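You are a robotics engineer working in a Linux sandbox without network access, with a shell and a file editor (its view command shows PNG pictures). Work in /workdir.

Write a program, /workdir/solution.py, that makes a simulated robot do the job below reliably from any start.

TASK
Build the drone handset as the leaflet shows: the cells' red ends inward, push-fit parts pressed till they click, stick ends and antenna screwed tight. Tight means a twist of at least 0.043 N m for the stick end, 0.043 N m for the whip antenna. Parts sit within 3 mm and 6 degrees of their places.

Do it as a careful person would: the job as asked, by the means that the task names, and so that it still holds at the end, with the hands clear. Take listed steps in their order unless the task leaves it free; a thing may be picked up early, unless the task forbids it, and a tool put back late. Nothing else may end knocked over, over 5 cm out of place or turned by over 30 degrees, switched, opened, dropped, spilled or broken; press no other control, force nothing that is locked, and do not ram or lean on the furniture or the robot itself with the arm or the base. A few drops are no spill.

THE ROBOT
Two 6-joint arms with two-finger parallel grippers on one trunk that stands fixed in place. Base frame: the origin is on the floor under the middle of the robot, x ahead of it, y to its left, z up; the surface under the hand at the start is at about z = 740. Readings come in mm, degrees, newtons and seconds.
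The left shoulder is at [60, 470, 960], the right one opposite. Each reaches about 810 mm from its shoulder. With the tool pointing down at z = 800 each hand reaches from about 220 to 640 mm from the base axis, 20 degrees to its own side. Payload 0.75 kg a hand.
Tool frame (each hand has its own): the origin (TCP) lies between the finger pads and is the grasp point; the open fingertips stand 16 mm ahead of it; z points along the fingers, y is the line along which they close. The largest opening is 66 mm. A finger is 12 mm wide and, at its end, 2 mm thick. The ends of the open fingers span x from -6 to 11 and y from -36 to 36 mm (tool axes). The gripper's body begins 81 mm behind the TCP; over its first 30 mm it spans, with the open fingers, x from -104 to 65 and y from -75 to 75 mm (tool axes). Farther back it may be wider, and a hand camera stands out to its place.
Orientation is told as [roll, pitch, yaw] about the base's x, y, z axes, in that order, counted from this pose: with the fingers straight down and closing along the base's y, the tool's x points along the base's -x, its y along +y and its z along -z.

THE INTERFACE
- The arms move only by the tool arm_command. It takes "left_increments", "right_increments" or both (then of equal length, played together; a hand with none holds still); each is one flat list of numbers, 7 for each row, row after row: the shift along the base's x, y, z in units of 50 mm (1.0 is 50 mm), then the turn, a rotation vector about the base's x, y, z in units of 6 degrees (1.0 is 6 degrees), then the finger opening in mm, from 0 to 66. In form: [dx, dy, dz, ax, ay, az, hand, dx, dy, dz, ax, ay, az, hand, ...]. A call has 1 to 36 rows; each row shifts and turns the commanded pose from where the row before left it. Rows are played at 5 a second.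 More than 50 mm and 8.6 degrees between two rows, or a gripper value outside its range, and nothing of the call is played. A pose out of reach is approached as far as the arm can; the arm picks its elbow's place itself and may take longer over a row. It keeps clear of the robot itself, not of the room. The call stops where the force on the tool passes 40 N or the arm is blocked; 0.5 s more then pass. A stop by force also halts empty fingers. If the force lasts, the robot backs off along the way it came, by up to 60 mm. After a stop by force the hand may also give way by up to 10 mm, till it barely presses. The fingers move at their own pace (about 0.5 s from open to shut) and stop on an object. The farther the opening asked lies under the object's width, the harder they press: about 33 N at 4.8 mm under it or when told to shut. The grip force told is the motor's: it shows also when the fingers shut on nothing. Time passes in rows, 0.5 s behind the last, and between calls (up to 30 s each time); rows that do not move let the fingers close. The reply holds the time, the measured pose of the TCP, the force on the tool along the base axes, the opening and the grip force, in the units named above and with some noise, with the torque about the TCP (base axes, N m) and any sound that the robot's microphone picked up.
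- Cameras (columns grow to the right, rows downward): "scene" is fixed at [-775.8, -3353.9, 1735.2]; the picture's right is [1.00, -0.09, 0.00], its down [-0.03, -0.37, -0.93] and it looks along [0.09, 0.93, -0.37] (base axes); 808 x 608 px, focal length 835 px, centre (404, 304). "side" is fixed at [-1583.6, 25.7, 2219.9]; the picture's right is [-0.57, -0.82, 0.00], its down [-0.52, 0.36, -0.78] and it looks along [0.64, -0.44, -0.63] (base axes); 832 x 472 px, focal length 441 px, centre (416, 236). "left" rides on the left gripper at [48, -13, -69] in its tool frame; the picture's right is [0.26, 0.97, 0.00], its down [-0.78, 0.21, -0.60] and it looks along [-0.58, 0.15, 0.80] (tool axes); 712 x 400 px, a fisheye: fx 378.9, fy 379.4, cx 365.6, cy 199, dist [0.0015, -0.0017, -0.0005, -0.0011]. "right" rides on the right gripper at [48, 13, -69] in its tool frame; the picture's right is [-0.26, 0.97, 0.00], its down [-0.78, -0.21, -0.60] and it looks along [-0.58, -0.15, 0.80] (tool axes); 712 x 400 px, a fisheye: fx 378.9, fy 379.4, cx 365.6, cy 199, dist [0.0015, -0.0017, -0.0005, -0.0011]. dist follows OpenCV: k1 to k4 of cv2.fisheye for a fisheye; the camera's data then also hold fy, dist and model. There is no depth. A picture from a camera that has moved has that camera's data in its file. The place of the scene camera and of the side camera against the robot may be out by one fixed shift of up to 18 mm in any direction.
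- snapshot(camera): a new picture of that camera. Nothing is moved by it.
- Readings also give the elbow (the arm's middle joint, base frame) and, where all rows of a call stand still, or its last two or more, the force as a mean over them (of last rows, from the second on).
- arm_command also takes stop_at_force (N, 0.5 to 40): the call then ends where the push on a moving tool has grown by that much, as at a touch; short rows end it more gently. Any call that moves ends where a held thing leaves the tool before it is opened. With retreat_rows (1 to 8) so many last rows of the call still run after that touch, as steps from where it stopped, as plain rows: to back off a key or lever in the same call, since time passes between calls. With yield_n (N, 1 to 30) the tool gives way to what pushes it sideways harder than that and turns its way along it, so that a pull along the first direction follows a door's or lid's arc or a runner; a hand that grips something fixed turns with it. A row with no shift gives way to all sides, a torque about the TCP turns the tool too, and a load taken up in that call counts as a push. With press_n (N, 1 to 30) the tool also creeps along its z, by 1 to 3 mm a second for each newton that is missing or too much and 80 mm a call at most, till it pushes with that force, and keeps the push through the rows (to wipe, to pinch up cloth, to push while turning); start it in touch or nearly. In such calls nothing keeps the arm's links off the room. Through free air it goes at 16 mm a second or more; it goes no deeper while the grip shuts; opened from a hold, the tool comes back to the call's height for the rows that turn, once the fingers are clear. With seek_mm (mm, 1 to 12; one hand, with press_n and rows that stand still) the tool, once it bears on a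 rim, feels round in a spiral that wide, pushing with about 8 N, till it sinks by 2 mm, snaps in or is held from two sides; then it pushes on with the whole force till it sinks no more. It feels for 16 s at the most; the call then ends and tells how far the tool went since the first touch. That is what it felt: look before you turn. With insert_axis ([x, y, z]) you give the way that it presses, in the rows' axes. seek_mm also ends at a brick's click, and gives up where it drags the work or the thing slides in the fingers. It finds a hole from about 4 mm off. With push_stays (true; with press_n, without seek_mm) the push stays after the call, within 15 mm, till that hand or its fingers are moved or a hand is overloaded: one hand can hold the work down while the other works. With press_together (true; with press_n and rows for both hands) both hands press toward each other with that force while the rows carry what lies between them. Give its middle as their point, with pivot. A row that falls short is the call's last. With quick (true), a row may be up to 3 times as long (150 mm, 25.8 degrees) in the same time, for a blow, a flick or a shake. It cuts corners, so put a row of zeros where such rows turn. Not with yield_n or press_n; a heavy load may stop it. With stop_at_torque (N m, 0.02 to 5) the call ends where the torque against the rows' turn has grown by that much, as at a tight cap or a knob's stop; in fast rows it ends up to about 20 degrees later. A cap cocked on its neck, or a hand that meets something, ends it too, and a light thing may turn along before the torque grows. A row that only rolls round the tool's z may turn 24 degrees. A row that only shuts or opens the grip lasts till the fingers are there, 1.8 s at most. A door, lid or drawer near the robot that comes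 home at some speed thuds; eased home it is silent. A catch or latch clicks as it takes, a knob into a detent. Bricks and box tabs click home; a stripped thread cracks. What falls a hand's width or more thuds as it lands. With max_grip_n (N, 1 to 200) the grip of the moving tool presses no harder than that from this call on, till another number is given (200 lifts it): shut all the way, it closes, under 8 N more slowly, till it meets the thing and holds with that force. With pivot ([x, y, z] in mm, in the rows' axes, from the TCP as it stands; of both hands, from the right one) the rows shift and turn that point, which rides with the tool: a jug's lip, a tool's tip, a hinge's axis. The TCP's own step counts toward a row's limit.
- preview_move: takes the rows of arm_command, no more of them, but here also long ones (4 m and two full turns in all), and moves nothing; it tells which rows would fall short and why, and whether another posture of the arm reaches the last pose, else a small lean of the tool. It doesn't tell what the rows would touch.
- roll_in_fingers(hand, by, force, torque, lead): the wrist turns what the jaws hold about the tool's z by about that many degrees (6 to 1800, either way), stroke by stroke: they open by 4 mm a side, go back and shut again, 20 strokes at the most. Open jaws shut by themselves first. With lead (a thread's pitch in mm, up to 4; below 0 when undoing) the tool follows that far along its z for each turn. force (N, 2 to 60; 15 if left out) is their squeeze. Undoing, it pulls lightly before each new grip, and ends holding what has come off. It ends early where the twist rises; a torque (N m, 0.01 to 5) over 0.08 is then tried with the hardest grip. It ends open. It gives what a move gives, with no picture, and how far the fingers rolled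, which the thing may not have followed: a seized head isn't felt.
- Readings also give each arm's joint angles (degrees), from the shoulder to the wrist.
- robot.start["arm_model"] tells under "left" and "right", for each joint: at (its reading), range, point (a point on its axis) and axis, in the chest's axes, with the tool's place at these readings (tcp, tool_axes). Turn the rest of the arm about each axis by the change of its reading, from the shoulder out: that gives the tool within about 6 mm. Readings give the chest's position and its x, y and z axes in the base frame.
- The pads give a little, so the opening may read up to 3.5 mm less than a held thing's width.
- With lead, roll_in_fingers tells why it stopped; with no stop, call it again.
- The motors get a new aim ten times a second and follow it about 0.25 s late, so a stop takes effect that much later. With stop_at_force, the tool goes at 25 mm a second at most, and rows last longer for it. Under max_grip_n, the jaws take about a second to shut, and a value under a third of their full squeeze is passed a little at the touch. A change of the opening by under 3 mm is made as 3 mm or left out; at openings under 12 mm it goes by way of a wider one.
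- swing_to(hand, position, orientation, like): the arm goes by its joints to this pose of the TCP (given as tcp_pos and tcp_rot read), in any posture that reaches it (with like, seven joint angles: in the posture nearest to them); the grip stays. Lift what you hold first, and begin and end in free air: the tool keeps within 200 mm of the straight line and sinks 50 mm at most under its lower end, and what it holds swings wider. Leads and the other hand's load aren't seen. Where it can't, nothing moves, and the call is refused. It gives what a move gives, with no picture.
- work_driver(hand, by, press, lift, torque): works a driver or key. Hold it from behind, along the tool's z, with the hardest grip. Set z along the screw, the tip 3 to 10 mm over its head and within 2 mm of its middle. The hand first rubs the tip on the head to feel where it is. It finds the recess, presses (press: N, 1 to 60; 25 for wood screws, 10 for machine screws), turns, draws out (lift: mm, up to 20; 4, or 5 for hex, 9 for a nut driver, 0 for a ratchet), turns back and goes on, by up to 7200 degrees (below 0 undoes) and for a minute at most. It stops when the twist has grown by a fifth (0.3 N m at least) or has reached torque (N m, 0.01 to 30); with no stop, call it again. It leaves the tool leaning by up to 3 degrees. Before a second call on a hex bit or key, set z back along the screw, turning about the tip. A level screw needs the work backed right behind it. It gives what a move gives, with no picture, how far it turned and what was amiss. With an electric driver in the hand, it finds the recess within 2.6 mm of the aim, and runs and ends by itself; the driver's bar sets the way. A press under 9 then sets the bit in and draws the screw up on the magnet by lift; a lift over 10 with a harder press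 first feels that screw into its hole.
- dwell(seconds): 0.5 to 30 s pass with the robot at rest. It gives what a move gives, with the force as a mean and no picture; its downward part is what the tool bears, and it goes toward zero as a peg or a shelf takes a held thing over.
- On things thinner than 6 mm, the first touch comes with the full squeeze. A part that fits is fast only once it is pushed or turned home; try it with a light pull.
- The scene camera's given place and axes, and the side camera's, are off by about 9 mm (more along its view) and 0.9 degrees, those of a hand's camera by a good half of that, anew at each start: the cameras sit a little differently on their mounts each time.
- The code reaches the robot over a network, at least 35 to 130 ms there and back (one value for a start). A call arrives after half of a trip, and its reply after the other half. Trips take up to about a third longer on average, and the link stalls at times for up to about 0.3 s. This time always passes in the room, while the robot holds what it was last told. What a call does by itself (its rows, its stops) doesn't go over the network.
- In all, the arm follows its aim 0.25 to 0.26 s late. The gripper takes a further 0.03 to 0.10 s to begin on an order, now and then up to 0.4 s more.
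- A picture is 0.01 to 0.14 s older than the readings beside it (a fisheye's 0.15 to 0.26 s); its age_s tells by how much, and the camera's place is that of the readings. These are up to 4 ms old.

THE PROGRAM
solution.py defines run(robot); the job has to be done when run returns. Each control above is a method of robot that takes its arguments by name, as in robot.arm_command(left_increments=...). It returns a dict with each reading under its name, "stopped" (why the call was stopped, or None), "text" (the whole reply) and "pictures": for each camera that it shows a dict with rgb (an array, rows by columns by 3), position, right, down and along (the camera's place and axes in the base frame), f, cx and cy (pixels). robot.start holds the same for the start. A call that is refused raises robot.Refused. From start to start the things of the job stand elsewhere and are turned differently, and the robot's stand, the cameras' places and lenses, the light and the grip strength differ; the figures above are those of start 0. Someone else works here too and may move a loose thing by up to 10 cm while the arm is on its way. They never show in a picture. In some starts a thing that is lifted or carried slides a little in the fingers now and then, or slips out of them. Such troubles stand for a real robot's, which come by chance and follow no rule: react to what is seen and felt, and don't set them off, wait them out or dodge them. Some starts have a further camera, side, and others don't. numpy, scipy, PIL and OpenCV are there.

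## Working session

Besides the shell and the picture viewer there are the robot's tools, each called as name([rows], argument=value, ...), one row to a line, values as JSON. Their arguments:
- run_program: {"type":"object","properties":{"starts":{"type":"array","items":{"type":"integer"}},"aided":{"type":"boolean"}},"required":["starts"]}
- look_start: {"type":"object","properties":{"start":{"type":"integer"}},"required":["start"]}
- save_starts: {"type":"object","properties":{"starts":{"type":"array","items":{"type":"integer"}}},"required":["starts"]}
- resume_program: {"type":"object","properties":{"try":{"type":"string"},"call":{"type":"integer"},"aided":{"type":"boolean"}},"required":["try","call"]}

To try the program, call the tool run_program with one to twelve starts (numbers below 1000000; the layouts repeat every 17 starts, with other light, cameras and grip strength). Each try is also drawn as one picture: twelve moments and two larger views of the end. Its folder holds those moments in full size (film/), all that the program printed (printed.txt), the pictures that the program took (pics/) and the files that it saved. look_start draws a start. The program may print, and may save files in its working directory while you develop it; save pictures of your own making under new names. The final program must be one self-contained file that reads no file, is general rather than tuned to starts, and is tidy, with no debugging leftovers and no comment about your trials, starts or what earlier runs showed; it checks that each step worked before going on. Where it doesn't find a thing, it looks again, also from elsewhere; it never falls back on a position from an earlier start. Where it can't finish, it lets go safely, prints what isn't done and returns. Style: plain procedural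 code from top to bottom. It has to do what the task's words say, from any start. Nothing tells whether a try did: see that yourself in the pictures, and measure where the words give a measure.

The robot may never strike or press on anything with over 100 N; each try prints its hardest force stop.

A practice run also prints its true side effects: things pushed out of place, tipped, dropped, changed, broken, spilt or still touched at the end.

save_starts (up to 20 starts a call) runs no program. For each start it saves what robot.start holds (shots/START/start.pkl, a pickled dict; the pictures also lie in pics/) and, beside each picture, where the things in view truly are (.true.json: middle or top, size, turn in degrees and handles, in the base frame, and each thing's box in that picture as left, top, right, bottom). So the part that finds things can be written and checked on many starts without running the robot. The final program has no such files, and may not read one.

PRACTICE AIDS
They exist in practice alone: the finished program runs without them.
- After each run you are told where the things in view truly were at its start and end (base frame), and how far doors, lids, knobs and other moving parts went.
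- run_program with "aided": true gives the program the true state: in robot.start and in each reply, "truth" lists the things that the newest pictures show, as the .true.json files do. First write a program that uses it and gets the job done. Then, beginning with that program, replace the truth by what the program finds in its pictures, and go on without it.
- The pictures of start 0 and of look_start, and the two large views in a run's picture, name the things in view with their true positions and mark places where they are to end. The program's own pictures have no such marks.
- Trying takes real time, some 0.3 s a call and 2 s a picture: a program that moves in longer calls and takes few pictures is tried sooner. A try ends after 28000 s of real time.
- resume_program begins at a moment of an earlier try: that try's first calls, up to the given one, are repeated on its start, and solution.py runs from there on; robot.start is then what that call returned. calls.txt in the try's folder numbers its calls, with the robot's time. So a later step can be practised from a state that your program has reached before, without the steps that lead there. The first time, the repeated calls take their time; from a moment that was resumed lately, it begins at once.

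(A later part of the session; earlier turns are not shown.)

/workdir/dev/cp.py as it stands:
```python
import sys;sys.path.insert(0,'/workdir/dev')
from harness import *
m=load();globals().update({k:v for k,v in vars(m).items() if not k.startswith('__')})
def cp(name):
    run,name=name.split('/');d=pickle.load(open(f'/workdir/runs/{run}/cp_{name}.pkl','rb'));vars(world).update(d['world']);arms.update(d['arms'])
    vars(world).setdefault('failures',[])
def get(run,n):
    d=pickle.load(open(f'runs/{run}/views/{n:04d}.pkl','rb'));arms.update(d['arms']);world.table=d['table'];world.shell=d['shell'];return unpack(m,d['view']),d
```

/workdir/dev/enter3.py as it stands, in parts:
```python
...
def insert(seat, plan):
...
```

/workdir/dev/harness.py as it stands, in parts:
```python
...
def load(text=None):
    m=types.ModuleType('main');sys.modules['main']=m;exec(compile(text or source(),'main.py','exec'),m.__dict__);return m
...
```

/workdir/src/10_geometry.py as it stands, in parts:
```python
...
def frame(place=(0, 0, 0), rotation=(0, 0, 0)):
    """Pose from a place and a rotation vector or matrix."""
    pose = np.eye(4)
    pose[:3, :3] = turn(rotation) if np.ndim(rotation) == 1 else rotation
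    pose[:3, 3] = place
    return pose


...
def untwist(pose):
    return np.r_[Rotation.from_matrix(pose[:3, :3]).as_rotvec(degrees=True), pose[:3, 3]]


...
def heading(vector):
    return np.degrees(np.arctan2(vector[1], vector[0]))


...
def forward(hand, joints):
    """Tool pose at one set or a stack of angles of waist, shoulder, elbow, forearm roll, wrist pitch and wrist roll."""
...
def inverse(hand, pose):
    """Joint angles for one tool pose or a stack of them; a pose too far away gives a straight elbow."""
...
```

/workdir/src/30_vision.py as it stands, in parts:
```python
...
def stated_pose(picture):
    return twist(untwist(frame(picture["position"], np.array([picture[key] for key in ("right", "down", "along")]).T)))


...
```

View /tmp/m.jpg

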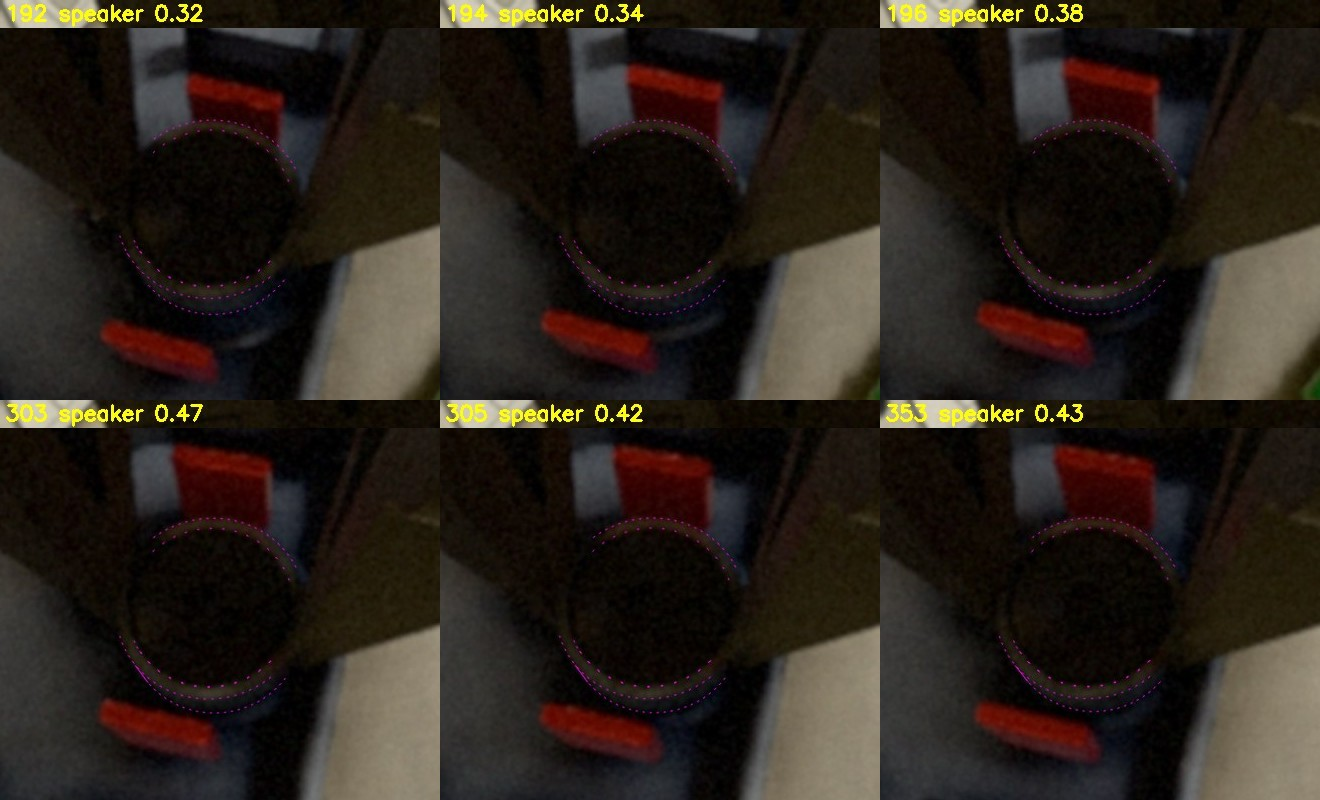

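```bash
cd /workdir && python3 - <<'E'
import sys;sys.path.insert(0,'dev')
from cp import *
cp('025_start7/shell')
L={l[0]:l[3] for l in pickle.load(open('runs/034_start7/log.pkl','rb'))}
for n in (137,139,141,143,190,192,194,196,198,200,202,204,404,406,408):
    try: v,d=get('034_start7',n)
    except Exception: continue
    r=L[n-1];h='left';P=frame(r[h+'_tcp_pos'],Rotation.from_euler('xyz',r[h+'_tcp_rot'],degrees=True).as_matrix()@TOOL_DOWN)
    print(n,(forward(h,v.joints)-P)[:3,3],v.joints-inverse(h,P))
E
W=150 ./tr 034 139 160 | grep -v handset
```

```text
190 [ 0.23 -1.55 -0.  ] [-0.1   0.25 -0.49 -0.05  0.35  0.  ]
192 [ 0.21 -1.64 -0.06] [-0.1   0.28 -0.54 -0.08  0.4  -0.04]
194 [ 0.02 -1.6  -0.04] [-0.11  0.23 -0.46 -0.09  0.32 -0.02]
196 [-0.09 -1.72 -0.01] [-0.13  0.22 -0.43 -0.09  0.28 -0.  ]
198 [ 0.17 -1.62 -0.3 ] [-0.12  0.32 -0.56 -0.04  0.4   0.01]
200 [ 0.14 -1.64 -0.22] [-0.1   0.26 -0.46 -0.07  0.27  0.01]
202 [-0.02 -1.79 -0.28] [-0.14  0.28 -0.49 -0.06  0.31 -0.04]
204 [ 0.16 -1.67 -0.11] [-0.09  0.26 -0.49 -0.11  0.32  0.02]
408 [ 0.33 -1.61 -0.01] [-0.08  0.37 -0.73 -0.04  0.47  0.  ]
[139] l 5 [378.6,143.8,773.6] [1.6,-5.1,-89.6] F [-4.7,5.8,8.8] g 24.3 29.8 t 225.6 
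[140] # work speaker 0.41 [-0. -0. -0. 0.1 -0.2 0. ] TRUE 
[141] l 5 [378.7,143.3,773.9] [1.5,-5.4,-89.4] F [-1.7,2.0,7.9] g 24.3 30.4 t 227.9 
[142] # work speaker 0.36 [ 0. -0.1 -0. 0. -0.1 -0.1] TRUE 
[143] l 5 [378.8,143.8,773.7] [1.4,-5.3,-89.5] F [-5.4,5.1,9.4] g 24.3 30.5 t 230.5 
[144] # work speaker 0.36 [ 0. -0.1 -0. 0.1 0. -0.1] TRUE 
[145] l 5 [378.7,143.4,773.8] [1.4,-5.4,-89.4] F [-2.4,2.8,7.3] g 24.3 30.1 t 233.2 
[146] # work speaker 0.37 [-0. -0.1 -0. 0. -0. -0.1] TRUE 
[147] l 5 [378.2,143.2,774.2] [1.3,-5.4,-89.4] F [-1.7,3.1,7.8] g 24.3 30.1 t 235.9 
[148] # work speaker 0.37 [-0. -0.1 -0. 0.1 -0. -0.1] TRUE 
[149] l 5 [377.7,142.9,774.5] [1.1,-5.5,-89.4] F [-2.5,2.2,7.3] g 24.3 29.7 t 238.6 
[150] l 5 [379.5,141.1,774.5] [1.7,-6.0,-89.4] F [-2.1,1.9,13.7] g 24.3 29.7 t 240.2 
[151] # work speaker 0.36 [-0. -0.1 -0. 0. -0. -0.1] TRUE 
[152] l 5 [379.4,141.3,774.5] [1.5,-5.7,-89.5] F [-5.5,4.7,9.4] g 24.3 30.9 t 242.8 
[153] l 5 [379.6,141.2,774.3] [1.6,-5.8,-89.5] F [-5.6,6.2,15.3] g 24.3 30.0 t 244.4 
[154] # work speaker 0.38 [-0. -0.1 -0. 0.1 -0.1 -0.1] TRUE 
[155] l 5 [379.5,141.2,774.4] [1.7,-5.8,-89.5] F [-1.5,3.2,12.6] g 24.3 30.2 t 247.0 
[156] l 5 [379.6,141.8,772.3] [1.7,-5.7,-89.5] F [-2.9,4.4,19.3] g 24.3 30.3 t 248.6 
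[157] # work speaker 0.29 [-0. -0. -0. 0. -0. 0.] TRUE 
[158] l 5 [379.5,142.2,771.8] [1.6,-5.6,-89.5] F [1.1,0.1,12.1] g 24.3 30.4 t 251.6 
[159] # work speaker 0.48 [-0. -9.7 0. 2.2 0.1 -1.7] TRUE 
[160] l 5 [379.1,143.1,771.7] [1.8,-5.1,-89.8] F [-1.9,2.8,8.8] g 24.3 30.0 t 254.2 
```

```bash
cd /workdir && python3 - <<'E'
import sys;sys.path.insert(0,'dev')
from cp import *
for run in ('027_start2','027_start7','030_start7'):
  L={l[0]:l[3] for l in pickle.load(open(f'runs/{run}/log.pkl','rb'))}
  out={'left':[],'right':[]}
  for f in sorted(glob.glob(f'runs/{run}/views/*.pkl'))[::3]:
    d=pickle.load(open(f,'rb'));n=int(f[-8:-4]);v=d['view'];h=v['hand']
    if n-1 not in L: continue
    r=L[n-1];P=frame(r[h+'_tcp_pos'],Rotation.from_euler('xyz',r[h+'_tcp_rot'],degrees=True).as_matrix()@TOOL_DOWN);Q=forward(h,v['joints'])
    out[h].append(np.r_[(Q-P)[:3,3],untwist(inv(P)@Q)])
  for h in out:
    o=np.array(out[h]);print(run,h,len(o),'base',np.median(o[:,:3],0),o[:,:3].std(0),'tool',np.median(o[:,3:],0),o[:,3:].std(0))
for s in range(17):
  try: st=pickle.load(open(f'shots/{s}/start.pkl','rb'))
  except Exception: continue
  o=[]
  for h in HANDS:
    P=frame(st[h+'_tcp_pos'],Rotation.from_euler('xyz',st[h+'_tcp_rot'],degrees=True).as_matrix()@TOOL_DOWN);o+=list((inv(P)@stated_pose(st['pictures'][h]))[:3,3])
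  print(s,np.array(o))
E
```

```text
027_start2 left 156 base [-0.22  0.13  0.07] [0.58 0.4  0.16] tool [-0.    0.03  0.05  0.22 -0.18 -0.06] [0.04 0.04 0.03 0.55 0.45 0.17]
027_start2 right 12 base [-0.96  0.    0.11] [0.46 0.35 0.2 ] tool [0.   0.   0.01 0.49 0.66 0.02] [0.03 0.03 0.03 0.3  0.41 0.21]
027_start7 left 98 base [ 0.33 -0.98 -0.09] [0.28 0.46 0.2 ] tool [ 0.03  0.03  0.03 -0.97 -0.36  0.08] [0.04 0.04 0.03 0.5  0.4  0.17]
027_start7 right 26 base [ 0.26 -0.2   0.56] [0.49 0.41 0.5 ] tool [ 0.01 -0.02 -0.01  0.38 -0.23 -0.49] [0.05 0.05 0.05 0.38 0.5  0.46]
030_start7 left 34 base [ 0.31 -1.   -0.07] [0.41 0.45 0.25] tool [ 0.03  0.03  0.02 -1.   -0.33  0.07] [0.03 0.04 0.06 0.49 0.5  0.24]
030_start7 right 6 base [ 0.39 -0.12  0.03] [0.4  0.38 0.34] tool [ 0.03  0.    0.01  0.11 -0.18 -0.  ] [0.02 0.04 0.03 0.34 0.55 0.41]
0 [ 48.73 -12.67 -69.54  47.33  12.23 -69.59]
1 [ 47.   -13.1  -69.72  48.    13.17 -69.93]
2 [ 48.17 -11.68 -69.36  48.01  11.83 -69.95]
3 [ 47.19 -13.81 -69.63  47.18  13.45 -69.85]
4 [ 48.96 -11.98 -69.47  47.54  11.93 -69.97]
5 [ 47.72 -13.57 -69.47  47.15  13.06 -69.98]
6 [ 47.33 -11.73 -69.58  48.53  12.35 -69.66]
7 [ 48.47 -13.34 -69.45  46.72  12.67 -69.46]
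8 [ 48.83 -13.25 -69.58  47.01  12.41 -69.99]
9 [ 48.55 -12.87 -69.56  47.09  12.52 -70.05]
10 [ 46.72 -12.33 -69.5   48.43  13.12 -69.99]
11 [ 48.57 -12.4  -69.25  47.43  12.02 -69.99]
12 [ 48.09 -13.49 -69.59  47.33  12.83 -69.88]
13 [ 47.14 -12.54 -69.57  48.63  12.97 -69.88]
14 [ 47.   -12.95 -69.37  48.3   13.13 -69.87]
15 [ 47.82 -11.86 -69.26  48.65  12.55 -69.77]
16 [ 47.52 -13.43 -69.67  47.6   13.33 -69.49]
```

```bash
cd /workdir && python3 - <<'E'
import sys;sys.path.insert(0,'dev')
from cp import *
for run in ('027_start2','027_start7','034_start7'):
  L={l[0]:l[3] for l in pickle.load(open(f'runs/{run}/log.pkl','rb'))}
  out=[]
  for f in sorted(glob.glob(f'runs/{run}/views/*.pkl'))[::2]:
    d=pickle.load(open(f,'rb'));n=int(f[-8:-4]);v=d['view'];h=v['hand']
    if n-1 not in L or h!='left': continue
    r=L[n-1];P=frame(r[h+'_tcp_pos'],Rotation.from_euler('xyz',r[h+'_tcp_rot'],degrees=True).as_matrix()@TOOL_DOWN);Q=forward(h,v['joints'])
    K=forward(h,np.delete(r[h+'_joint angles'],2)*1.0) 
    q=np.delete(r[h+'_joint angles'],2)
    out.append(np.r_[n,P[:3,3],heading(P[:,0]),inverse(h,P),q,(Q-P)[:3,3]])
  o=np.array(out);print(run);print(o[::max(1,len(o)//14)].round(1))
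E
```

```text
027_start2
[[   2.   384.7  160.   969.1  179.9  -43.6   19.7   80.5   -0.1   80.9  -43.5   43.6   19.8   80.4    0.2   81.    43.4    0.1   -0.1   -0.2]
 [ 164.   441.6   54.8  803.8   62.3  -47.4   53.1   54.1    0.    72.4   70.3   47.4   53.3   53.9   -0.1   72.5  -70.3   -1.3    1.2    0.1]
 [ 338.   291.5  465.9  873.7  114.9   -4.9   -8.2  138.3    5.6   54.4   56.7    4.9   -8.1  138.3   -5.6   54.4  -56.8   -1.     0.3   -0. ]
 [ 474.   351.8  403.4  871.8 -154.3   -8.9    3.7  124.5   -7.1   56.7  -30.6    8.9    3.8  124.5    7.1   56.7   30.5    0.6    0.6   -0.1]
 [ 599.   445.   186.1  808.2  137.9  -36.    36.2   85.8   -1.    58.5    6.6   36.1   36.3   85.7    1.    58.6   -6.6   -0.6    0.1    0.3]
 [ 725.   531.5  271.3  789.3  -88.2  -22.5   43.7   75.5   -1.1   61.  -113.7   22.5   43.8   75.4    1.2   61.   113.6    0.8    1.4    0.1]
 [ 836.   496.   458.6  808.3 -178.    -1.1   29.4   98.4   -1.    52.4   -2.5    1.1   29.5   98.3    1.    52.4    2.4    0.1    0.2   -0.2]
 [ 900.   497.1  458.6  809.4 -178.2   -1.2   29.4   98.1   -0.9   52.5   -2.4    1.2   29.5   98.     0.9   52.6    2.4    0.1   -0.     0.1]
 [1007.   353.1  295.7  806.   152.   -30.3   16.7  121.7   -1.1   42.1   -1.5   30.3   16.7  121.6    1.1   42.1    1.5   -0.4   -0.3    0.2]
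 [1135.   484.2  370.   784.1   92.9  -12.7   32.    99.6   -1.6   48.    75.5   12.7   32.    99.5    1.5   48.   -75.4   -1.4    0.7   -0.1]
 [1268.   365.9  508.7  882.3  175.6    7.9   11.7  112.5   -1.1   73.1   12.    -7.9   11.8  112.3    1.1   73.2  -12.1    0.3   -0.1    0. ]
 [1412.   446.8  181.2  801.6  137.4  -36.5   37.4   84.9   -0.6   57.9    6.3   36.5   37.5   84.8    0.6   57.9   -6.4   -0.8    0.     0.1]
 [1549.   444.1  185.9  789.2  137.1  -36.2   38.3   86.    -0.8   56.6    7.2   36.2   38.4   85.9    0.8   56.6   -7.2   -0.8    0.3    0. ]
 [1668.   478.4  490.8  874.6  123.8    1.    22.7   95.2    4.2   67.2   55.3   -1.    22.8   95.1   -4.3   67.2  -55.3   -0.9    0.1    0. ]
 [1789.   418.3  259.6  873.7   90.5  -32.5   22.    96.6    4.6   66.2   54.9   32.5   22.1   96.5   -4.6   66.2  -55.    -1.2    0.8   -0.1]]
027_start7
[[   2.   329.2  128.8 1003.5  179.6  -51.7   16.    79.5   -0.1   85.7  -51.3   51.7   16.    79.5    0.1   85.7   51.3   -0.1   -0.     0.1]
 [  72.   328.5  199.8  854.8  119.7  -44.8    5.3  131.8   -2.4   16.3   16.2   44.8    5.4  131.7    2.6   16.4  -16.5    0.3   -1.2    0. ]
 [ 227.   403.6   -1.2  804.   135.7  -52.7   55.8   48.8   -3.5   72.3   -7.4   52.7   56.    48.6    3.5   72.4    7.3    0.9   -1.    -0. ]
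 [ 356.   393.   -26.7  801.6  120.4  -55.    60.8   39.5   -3.5   76.4    5.4   55.1   60.9   39.4    3.4   76.5   -5.4    0.3   -1.3   -0.1]
 [ 478.   279.7   31.1  880.7  101.1  -61.9   41.8   61.5   -3.7   90.    16.7   61.9   41.9   61.3    3.6   90.2  -16.7    0.5   -1.5   -0.2]
 [ 614.   283.3   31.7  880.5  101.7  -61.6   42.    61.2   -3.5   90.1   16.4   61.6   42.1   61.     3.5   90.1  -16.4    0.1   -1.4   -0.4]
 [ 677.   388.5  311.1  879.3  139.4  -24.    18.4  102.1   -3.5   72.7   17.3   24.    18.5  102.     3.4   72.7  -17.3    0.2   -0.8   -0.2]
 [ 729.   446.4  290.3  809.2  162.7  -23.9   26.2  104.2   -3.    46.4   -4.6   23.9   26.3  104.1    2.9   46.5    4.6    0.5   -0.5   -0. ]
 [ 795.   437.2  419.6  897.1 -173.3   -2.2   18.2   98.8  -10.7   74.7   -6.     2.2   18.3   98.7   10.7   74.8    5.9    0.2   -0.3   -0.2]
 [ 878.   331.5  288.4  796.9  148.3  -32.6   14.5  128.4   -3.5   33.6    2.    32.6   14.6  128.3    3.5   33.7   -2.1    0.3   -0.9   -0.1]
 [ 962.   250.7  274.2  871.2  172.7  -40.3   -3.   133.1   -9.7   50.8  -27.    40.3   -2.8  133.     9.7   50.8   26.9    0.2   -0.3   -0.1]
 [1052.   398.5   58.7  893.9  108.1  -49.8   48.9   45.2   -2.1   95.2   21.7   49.8   49.1   44.9    2.1   95.4  -21.8    0.4   -1.4   -0.2]
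 [1117.   442.9  161.6  817.1  178.4  -37.6   35.9   84.4   -3.7   57.5  -34.    37.6   36.    84.3    3.8   57.5   33.9    0.2   -0.4   -0.2]
 [1241.   387.6   18.2  802.6  130.1  -52.9   49.4   61.6   -3.4   65.8   -1.6   52.9   49.6   61.3    3.4   66.     1.6    0.4   -1.4   -0.1]]
034_start7
[[128.  265.4 -46.8 807.4 178.4 -67.2  48.4  62.6  -3.3  65.7 -64.4  67.2  48.6  62.4   3.4  65.7  64.3   0.4  -0.4  -0. ]
 [148.  378.2 143.2 774.2  90.6 -44.5  34.   98.3  -4.2  43.   47.8  44.5  34.1  98.2   4.2  43.1 -47.9   0.2  -1.6   0.1]
 [167.  378.6 144.5 771.3  90.2 -44.6  34.4  98.2  -3.4  43.   47.6  44.6  34.6  98.    3.4  43.1 -47.6   0.1  -1.6  -0.2]
 [183.  378.4 144.2 771.2  90.2 -44.6  34.4  98.2  -3.6  42.9  47.6  44.6  34.5  98.1   3.5  42.9 -47.7   0.3  -1.7   0.2]
 [202.  374.3 141.1 768.4  90.5 -48.   39.   89.8   4.6  55.4  38.8  48.   39.1  89.7  -4.6  55.4 -38.8  -0.   -1.8  -0.3]
 [218.  374.  140.8 768.4  90.5 -48.   38.9  90.    4.6  55.2  38.7  48.   39.   89.9  -4.7  55.1 -38.7   0.1  -1.5  -0.3]
 [235.  374.4 140.5 768.   90.5 -48.   38.9  90.1   4.7  54.8  38.7  48.   39.   90.   -4.7  54.9 -38.7  -0.2  -1.4  -0.2]
 [255.  374.1 137.1 767.8  88.6 -48.7  38.6  90.7   5.8  53.3  39.2  48.7  38.7  90.6  -5.8  53.4 -39.3   0.   -1.9  -0. ]
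 [271.  376.6 132.9 766.6  88.7 -48.6  38.9  90.5   5.2  52.2  39.5  48.6  38.9  90.4  -5.3  52.2 -39.5  -0.   -1.7  -0.3]
 [292.  380.  126.2 768.4  92.4 -48.7  41.8  84.3   4.4  59.   36.5  48.7  41.9  84.2  -4.4  59.  -36.4   0.1  -1.6  -0.2]
 [309.  380.2 126.1 764.4  92.3 -48.7  42.4  84.    4.5  58.9  36.5  48.7  42.5  84.   -4.5  58.9 -36.5   0.1  -1.5  -0.2]
 [331.  379.2 127.3 764.9  94.  -48.8  41.7  85.2   4.9  57.8  34.4  48.8  41.8  85.1  -4.9  57.8 -34.4   0.3  -1.5  -0. ]
 [353.  379.6 125.3 764.1  94.3 -49.3  42.4  84.1   5.8  58.8  33.3  49.3  42.5  84.   -5.8  58.8 -33.3   0.2  -1.6  -0.2]
 [390.  439.4  74.5 817.4  94.1 -45.7  46.3  64.6  -1.6  66.5  40.8  45.7  46.4  64.4   1.6  66.5 -40.8   0.   -1.6   0.1]
 [422.  437.7  76.9 778.1  93.8 -45.3  49.1  67.3  -2.5  60.6  42.   45.4  49.2  67.3   2.4  60.5 -42.    0.1  -1.3  -0.3]
 [457.  434.2  78.3 777.6  94.1 -45.8  49.5  66.6  -1.7  62.4  40.9  45.7  49.6  66.5   1.7  62.5 -40.9   0.4  -1.5  -0. ]
 [496.  399.9 422.6 800.6 172.2  -6.6  16.  124.6  -3.9  35.9   4.3   6.6  16.1 124.5   3.9  36.   -4.4   0.3  -0.4   0. ]
 [547.  432.4 354.  800.5 170.9 -16.1  22.2 113.6  -3.7  40.8  -4.2  16.   22.3 113.5   3.7  40.8   4.1   0.4  -0.3   0. ]]
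```

```bash
cd /workdir && wc -l src/*.py dev/*.py && cat src/10_geometry.py src/25_parts.py
```

```text
   172 src/10_geometry.py
   171 src/20_models.py
    80 src/25_parts.py
   209 src/30_vision.py
   166 src/40_motion.py
   103 src/50_calibration.py
    64 src/60_survey.py
   172 src/65_detect.py
    84 src/70_map.py
   214 src/75_plan.py
   135 src/80_handle.py
   166 src/82_fit.py
    66 src/85_shell.py
   100 src/90_main.py
   127 dev/base.py
    20 dev/cal0.py
     8 dev/cp.py
    12 dev/crops.py
    11 dev/det.py
    37 dev/enter1.py
    34 dev/enter2.py
    31 dev/enter3.py
    22 dev/fing0.py
    39 dev/fing1.py
    70 dev/fitmodel.py
   117 dev/harness.py
    28 dev/inhand.py
    33 dev/joint.py
    26 dev/kin2.py
    38 dev/kin3.py
    19 dev/lead.py
    57 dev/mech.py
    94 dev/parts0.py
    22 dev/plans.py
    14 dev/resp.py
    19 dev/screw1.py
    57 dev/sfm.py
    23 dev/stiff.py
     8 dev/surv.py
     6 dev/truth.py
    33 dev/tune.py
   158 dev/vis.py
  3065 total
"""Builds the drone handset.

Both arms are calibrated against the back shell, and the table is surveyed with the hand cameras. Every thing is
located by fitting the edges of a solid model to the pictures. The left arm fits all parts from straight above; parts
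that it cannot take that way are first carried over or stood up. Lengths are in mm, angles in degrees, and poses are
4 x 4 matrices in the base frame unless their name says otherwise.
"""
import itertools
from types import SimpleNamespace as Record

import cv2
import numpy as np
from numpy.linalg import inv, norm
from scipy.optimize import lsq_linear
from scipy.spatial.transform import Rotation

HANDS = ("left", "right")
SIDE = {"left": 1, "right": -1}
X, Y, Z = np.eye(3)

arms = {}
world = Record()


class Trouble(Exception):
    """A step did not work out."""


# ---------------------------------------------------------------- frames

def turn(vector):
    """Rotation matrix of a rotation vector."""
    return Rotation.from_rotvec(vector, degrees=True).as_matrix()


def frame(place=(0, 0, 0), rotation=(0, 0, 0)):
    """Pose from a place and a rotation vector or matrix."""
    pose = np.eye(4)
    pose[:3, :3] = turn(rotation) if np.ndim(rotation) == 1 else rotation
    pose[:3, 3] = place
    return pose


def twist(six):
    """Pose from a rotation vector followed by a shift."""
    return frame(six[3:], six[:3])


def untwist(pose):
    return np.r_[Rotation.from_matrix(pose[:3, :3]).as_rotvec(degrees=True), pose[:3, 3]]


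def apply(pose, points):
    return np.asarray(points) @ pose[:3, :3].T + pose[:3, 3]


def shifted(pose, shift):
    return frame(pose[:3, 3] + shift, pose[:3, :3])


def unit(vector):
    return vector / (norm(vector, axis=-1, keepdims=True) + 1e-12)


def heading(vector):
    return np.degrees(np.arctan2(vector[1], vector[0]))


def angle(a, b):
    return np.degrees(np.arccos(np.clip(unit(a) @ unit(b), -1, 1)))


def spread(rotation, shift, pose=np.eye(4)):
    """Information matrix of a pose that is known to within these deviations along the axes that it is told in."""
    scaled = np.kron(np.eye(2), pose[:3, :3]).T / np.r_[np.broadcast_to(rotation, 3), np.broadcast_to(shift, 3)]
    return scaled @ scaled.T


# ---------------------------------------------------------------- kinematics

UPPER_ARM, FOREARM, WRIST = np.array([60.0, 0, 300]), 300.0, 199.8
JOINT_LOW = np.array([-100, -100, 26, -115, 12, -165])
JOINT_HIGH = np.array([100, 68, 160, 115, 120, 165])
FRICTION = np.array([0.22, 0.7, 0.42, 0.12, 0.1, 0.3])
STICTION = np.array([0.3, 0.85, 0.55, 0.14, 0.1, 0.35])
GIVE = np.array([0.5, 0.38, 0.36, 0, 0, 0])
TOOL_DOWN = np.diag([-1.0, 1, -1])
PLATFORM_FRONT, PLATFORM_TOP = 178, 835
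HULL = np.array([(x, side * y, z) for side in (-1, 1) for xs, y, zs in (
    ((-104, 65), 25, (-80, -125)), ((-35, 35), 75, (-63, -100)), ((-35, 35), 35, (-200,))) for x in xs for z in zs], float)


def shoulder(hand):
    return np.array([60, 470 * SIDE[hand], 960.0])


def forward(hand, joints):
    """Tool pose at one set or a stack of angles of waist, shoulder, elbow, forearm roll, wrist pitch and wrist roll."""
    vectors = joints[..., None] * np.array([Z, Y, Y, Z, Y, Z])
    r = np.moveaxis(turn(vectors.reshape(-1, 3)).reshape(joints.shape + (3, 3)), -3, 0)
    upper = r[0] @ r[1]
    fore = upper @ r[2]
    pose = np.tile(np.eye(4), joints.shape[:-1] + (1, 1))
    pose[..., :3, :3] = fore @ r[3] @ r[4] @ r[5]
    pose[..., :3, 3] = shoulder(hand) + upper @ UPPER_ARM + FOREARM * fore[..., 2] + WRIST * pose[..., :3, 2]
    return pose


def inverse(hand, pose):
    """Joint angles for one tool pose or a stack of them; a pose too far away gives a straight elbow."""
    wrist = pose[..., :3, 3] - WRIST * pose[..., :3, 2] - shoulder(hand)
    upper, crook = norm(UPPER_ARM), np.arctan2(UPPER_ARM[0], UPPER_ARM[2])
    waist = np.arctan2(wrist[..., 1], wrist[..., 0])
    bend = np.arccos(np.clip(((wrist ** 2).sum(-1) - upper ** 2 - FOREARM ** 2) / (2 * upper * FOREARM), -1, 1))
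    lean = (np.arctan2(norm(wrist[..., :2], axis=-1), wrist[..., 2])
            - np.arctan2(FOREARM * np.sin(bend), upper + FOREARM * np.cos(bend)))
    (c, s), (up, out) = (np.cos(waist), np.sin(waist)), (np.cos(lean + bend), np.sin(lean + bend))
    to_forearm = np.moveaxis(np.array([[c * up, s * up, -out], [-s, c, 0 * c], [c * out, s * out, up]]), (0, 1), (-2, -1))
    rest = to_forearm @ pose[..., :3, :3]
    return np.degrees(np.stack([waist, lean - crook, bend + crook, np.arctan2(rest[..., 1, 2], rest[..., 0, 2]),
                                np.arccos(np.clip(rest[..., 2, 2], -1, 1)),
                                np.arctan2(rest[..., 2, 1], -rest[..., 2, 0])], -1))


def true_pose(hand, joints):
    """Where the tool truly is when the motors read these angles."""
    return frame(arms[hand].shift) @ forward(hand, joints + arms[hand].offsets)


def joints_for(hand, pose):
    """What the motors read when the tool truly is at this pose."""
    return inverse(hand, frame(-arms[hand].shift) @ pose) - arms[hand].offsets


def tool_pose(hand):
    return true_pose(hand, arms[hand].joints)


def placed(poses, points):
    """These points at one pose or at each of a stack of poses."""
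    return points @ np.swapaxes(poses[..., :3, :3], -1, -2) + poses[..., None, :3, 3]


def leeway(hand, pose):
    """At a tool pose: how far the joints stay from their limits, and the gripper from the robot's platform."""
    joints = joints_for(hand, pose)
    hull = np.concatenate([placed(pose, HULL), placed(forward(hand, joints), HULL)], -2)
    return (np.minimum(joints - JOINT_LOW, JOINT_HIGH - joints).min(-1),
            np.maximum(hull[..., 0] - PLATFORM_FRONT, hull[..., 2] - PLATFORM_TOP).min(-1))


def reachable(hand, pose, margin=0):
    degrees, millimetres = leeway(hand, pose)
    return degrees > margin and millimetres > 6 * margin


def sag(joints):
    """How far gravity draws each joint beyond its command."""
    upper, fore = np.sin(np.radians([joints[1] + 11.3, joints[1] + joints[2]]))
    return np.array([0, 1.2 * upper + 0.45 * fore, 0.6 * fore, 0, 0, 0])


def note(reading):
    """Takes over the joint angles, finger gaps and forces of a reply, and passes the reply on."""
    for hand in HANDS:
        rotation = Rotation.from_euler("xyz", reading[hand + "_tcp_rot"], degrees=True).as_matrix() @ TOOL_DOWN
        arms[hand].joints = inverse(hand, frame(reading[hand + "_tcp_pos"], rotation))
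        arms[hand].gap, arms[hand].force = reading[hand + "_finger_gap"], np.array(reading[hand + "_ft_force"])
    world.clicks += "snap" in reading["text"] or "click" in reading["text"]
    return reading




# ---------------------------------------------------------------- the kinds of parts and their seats

def describe(hue, area, symmetry, middle, widths, tip, ups=(Z,), spare=()):
    """A kind of part.

    hue, area: the colour patch that gives it away; symmetry: how often it repeats round its z (0 for round);
    middle: where it is gripped; widths: its width there along x and y; tip: how high over its foot the fingers end
    when it is fitted; ups: the directions that may point up when it lies on the table; spare: further holds, each as
    point, closing direction and width, that will do for carrying it.
    """
    axes = [(turn(degrees * Z) @ X, widths[0]) for degrees in range(0, 180, 15)] if not symmetry else zip((X, Y), widths)
    holds = [Record(point=np.array(middle, float), axis=axis, width=width, cost=0) for axis, width in axes if width]
    holds += [Record(point=np.array(point, float), axis=axis, width=width, cost=45 if axis is Z else 25) for point, axis, width in spare]
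    return Record(hue=hue, area=area, symmetry=symmetry, middle=holds[0].point, holds=holds, tip=tip, ups=ups)


KINDS = {
    "front shell": describe("white", 17000, 1, (0, 24, 26), (14.4, 24), 21.5),
    "gimbal": describe("dark", 2600, 4, (0, 0, 16), (45.8, 45.8), 11),
    "main board": describe("green", 2800, 1, (0, 0, 7), (43.9, None), 3),
    "display": describe("blue", 600, 2, (0, 0, 12), (38, 26.1), 6),
    "radio module": describe("grey", 650, 2, (0, 0, 6), (28, 24), 4.7),
    "fan": describe("dark", 550, 4, (0, 0, 5), (22.6, 22.6), 2.5),
    "cell": describe("green", 950, 1, (0, 0, 9), (None, 17.6), 4, spare=[((x, 0, 9), Y, 17.6) for x in (-16, 16)]),
    "speaker": describe("dark", 420, 0, (0, 0, 7), (26, 26), 7),
    "switch": describe("yellow", 400, 4, (0, 0, 15), (13.7, 13.7), 11.5, (X, Z),
                       [((0, 0, z), axis, width) for z, width in ((6, 13.7), (33, 6.2)) for axis in (X, Y)]
                       + [((0, 0, 23.7), Z, 47.5)]),
    "knob": describe("blue", 330, 0, (0, 0, 8), (17, 17), 4),
    "stick end": describe("red", 280, 0, (0, 0, 10), (12.8, 12.8), 7, (X, Z), [((0, 0, 10), Z, 19.9)]),
    "antenna": describe("dark", 450, 0, (0, 0, 30), (10.9, 10.9), 24, (Z, X)),
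}


def seat(kind, x, y, z, rim, joint="lies", yaw=0, hover=None):
    """A place in the back shell.

    rim: how far above it the part has to find its way in; joint: whether it lies, clicks or screws there; hover: how
    far above it the part is lined up.
    """
    return Record(kind=kind, pose=frame((x, y, z), yaw * Z), rim=rim, joint=joint, hover=hover or rim + 5)


SEATS = ([seat("main board", 0, 6, FLOOR, 7.6),
          seat("display", 0, -10, FLOOR + 8.1, 3.3, "clicks"),
          seat("radio module", 0, 24.8, FLOOR + 8.1, 3.3, "clicks"),
          seat("fan", 0, 24.8, FLOOR + 18.1, 3.6, "clicks"),
          seat("cell", 53, -48, 11, 14, yaw=180), seat("cell", -53, -48, 11, 14),
          seat("speaker", 0, -50, FLOOR, 4, "clicks")]
         + [seat("switch", x, 52, FLOOR, 8.7, "clicks") for x in (74, 49, -49, -74)]
         + [seat("gimbal", x, 3, FLOOR, 6.9) for x in (55, -55)]
         + [seat("front shell", 0, 0, 16, 7.3, "clicks", hover=24)]
         + [seat("knob", x, 54, 36, 9.1, "clicks") for x in (24, -24)]
         + [seat("stick end", x, 3, FLOOR + 37, 9.5, "screws") for x in (55, -55)]
         + [seat("antenna", 0, 57, 38.8, 6.8, "screws")])


def middle_of(part):
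    return apply(part.pose, KINDS[part.kind].middle)


def upper_side(pose):
    """The axis of a part, in its own frame, that points up most nearly."""
    return max(np.vstack([np.eye(3), -np.eye(3)]), key=lambda axis: pose[2, :3] @ axis)


def laid_down(kind, pose, up):
    """This pose of a part, turned about its middle till `up` points up, and let down onto the table."""
    now = pose[:3, :3] @ up
    axis = np.cross(now, Z)
    rotation = turn(unit(axis if norm(axis) > 1e-6 else X) * angle(now, Z)) @ pose[:3, :3]
    place = apply(pose, KINDS[kind].middle) - rotation @ KINDS[kind].middle
    return frame((*place[:2], world.table - (MODELS[kind].points @ up).min()), rotation)


def turned(part, degrees):
    """The part's pose turned about the plumb line through its middle."""
    return frame(middle_of(part), degrees * Z) @ frame(-middle_of(part)) @ part.pose
```

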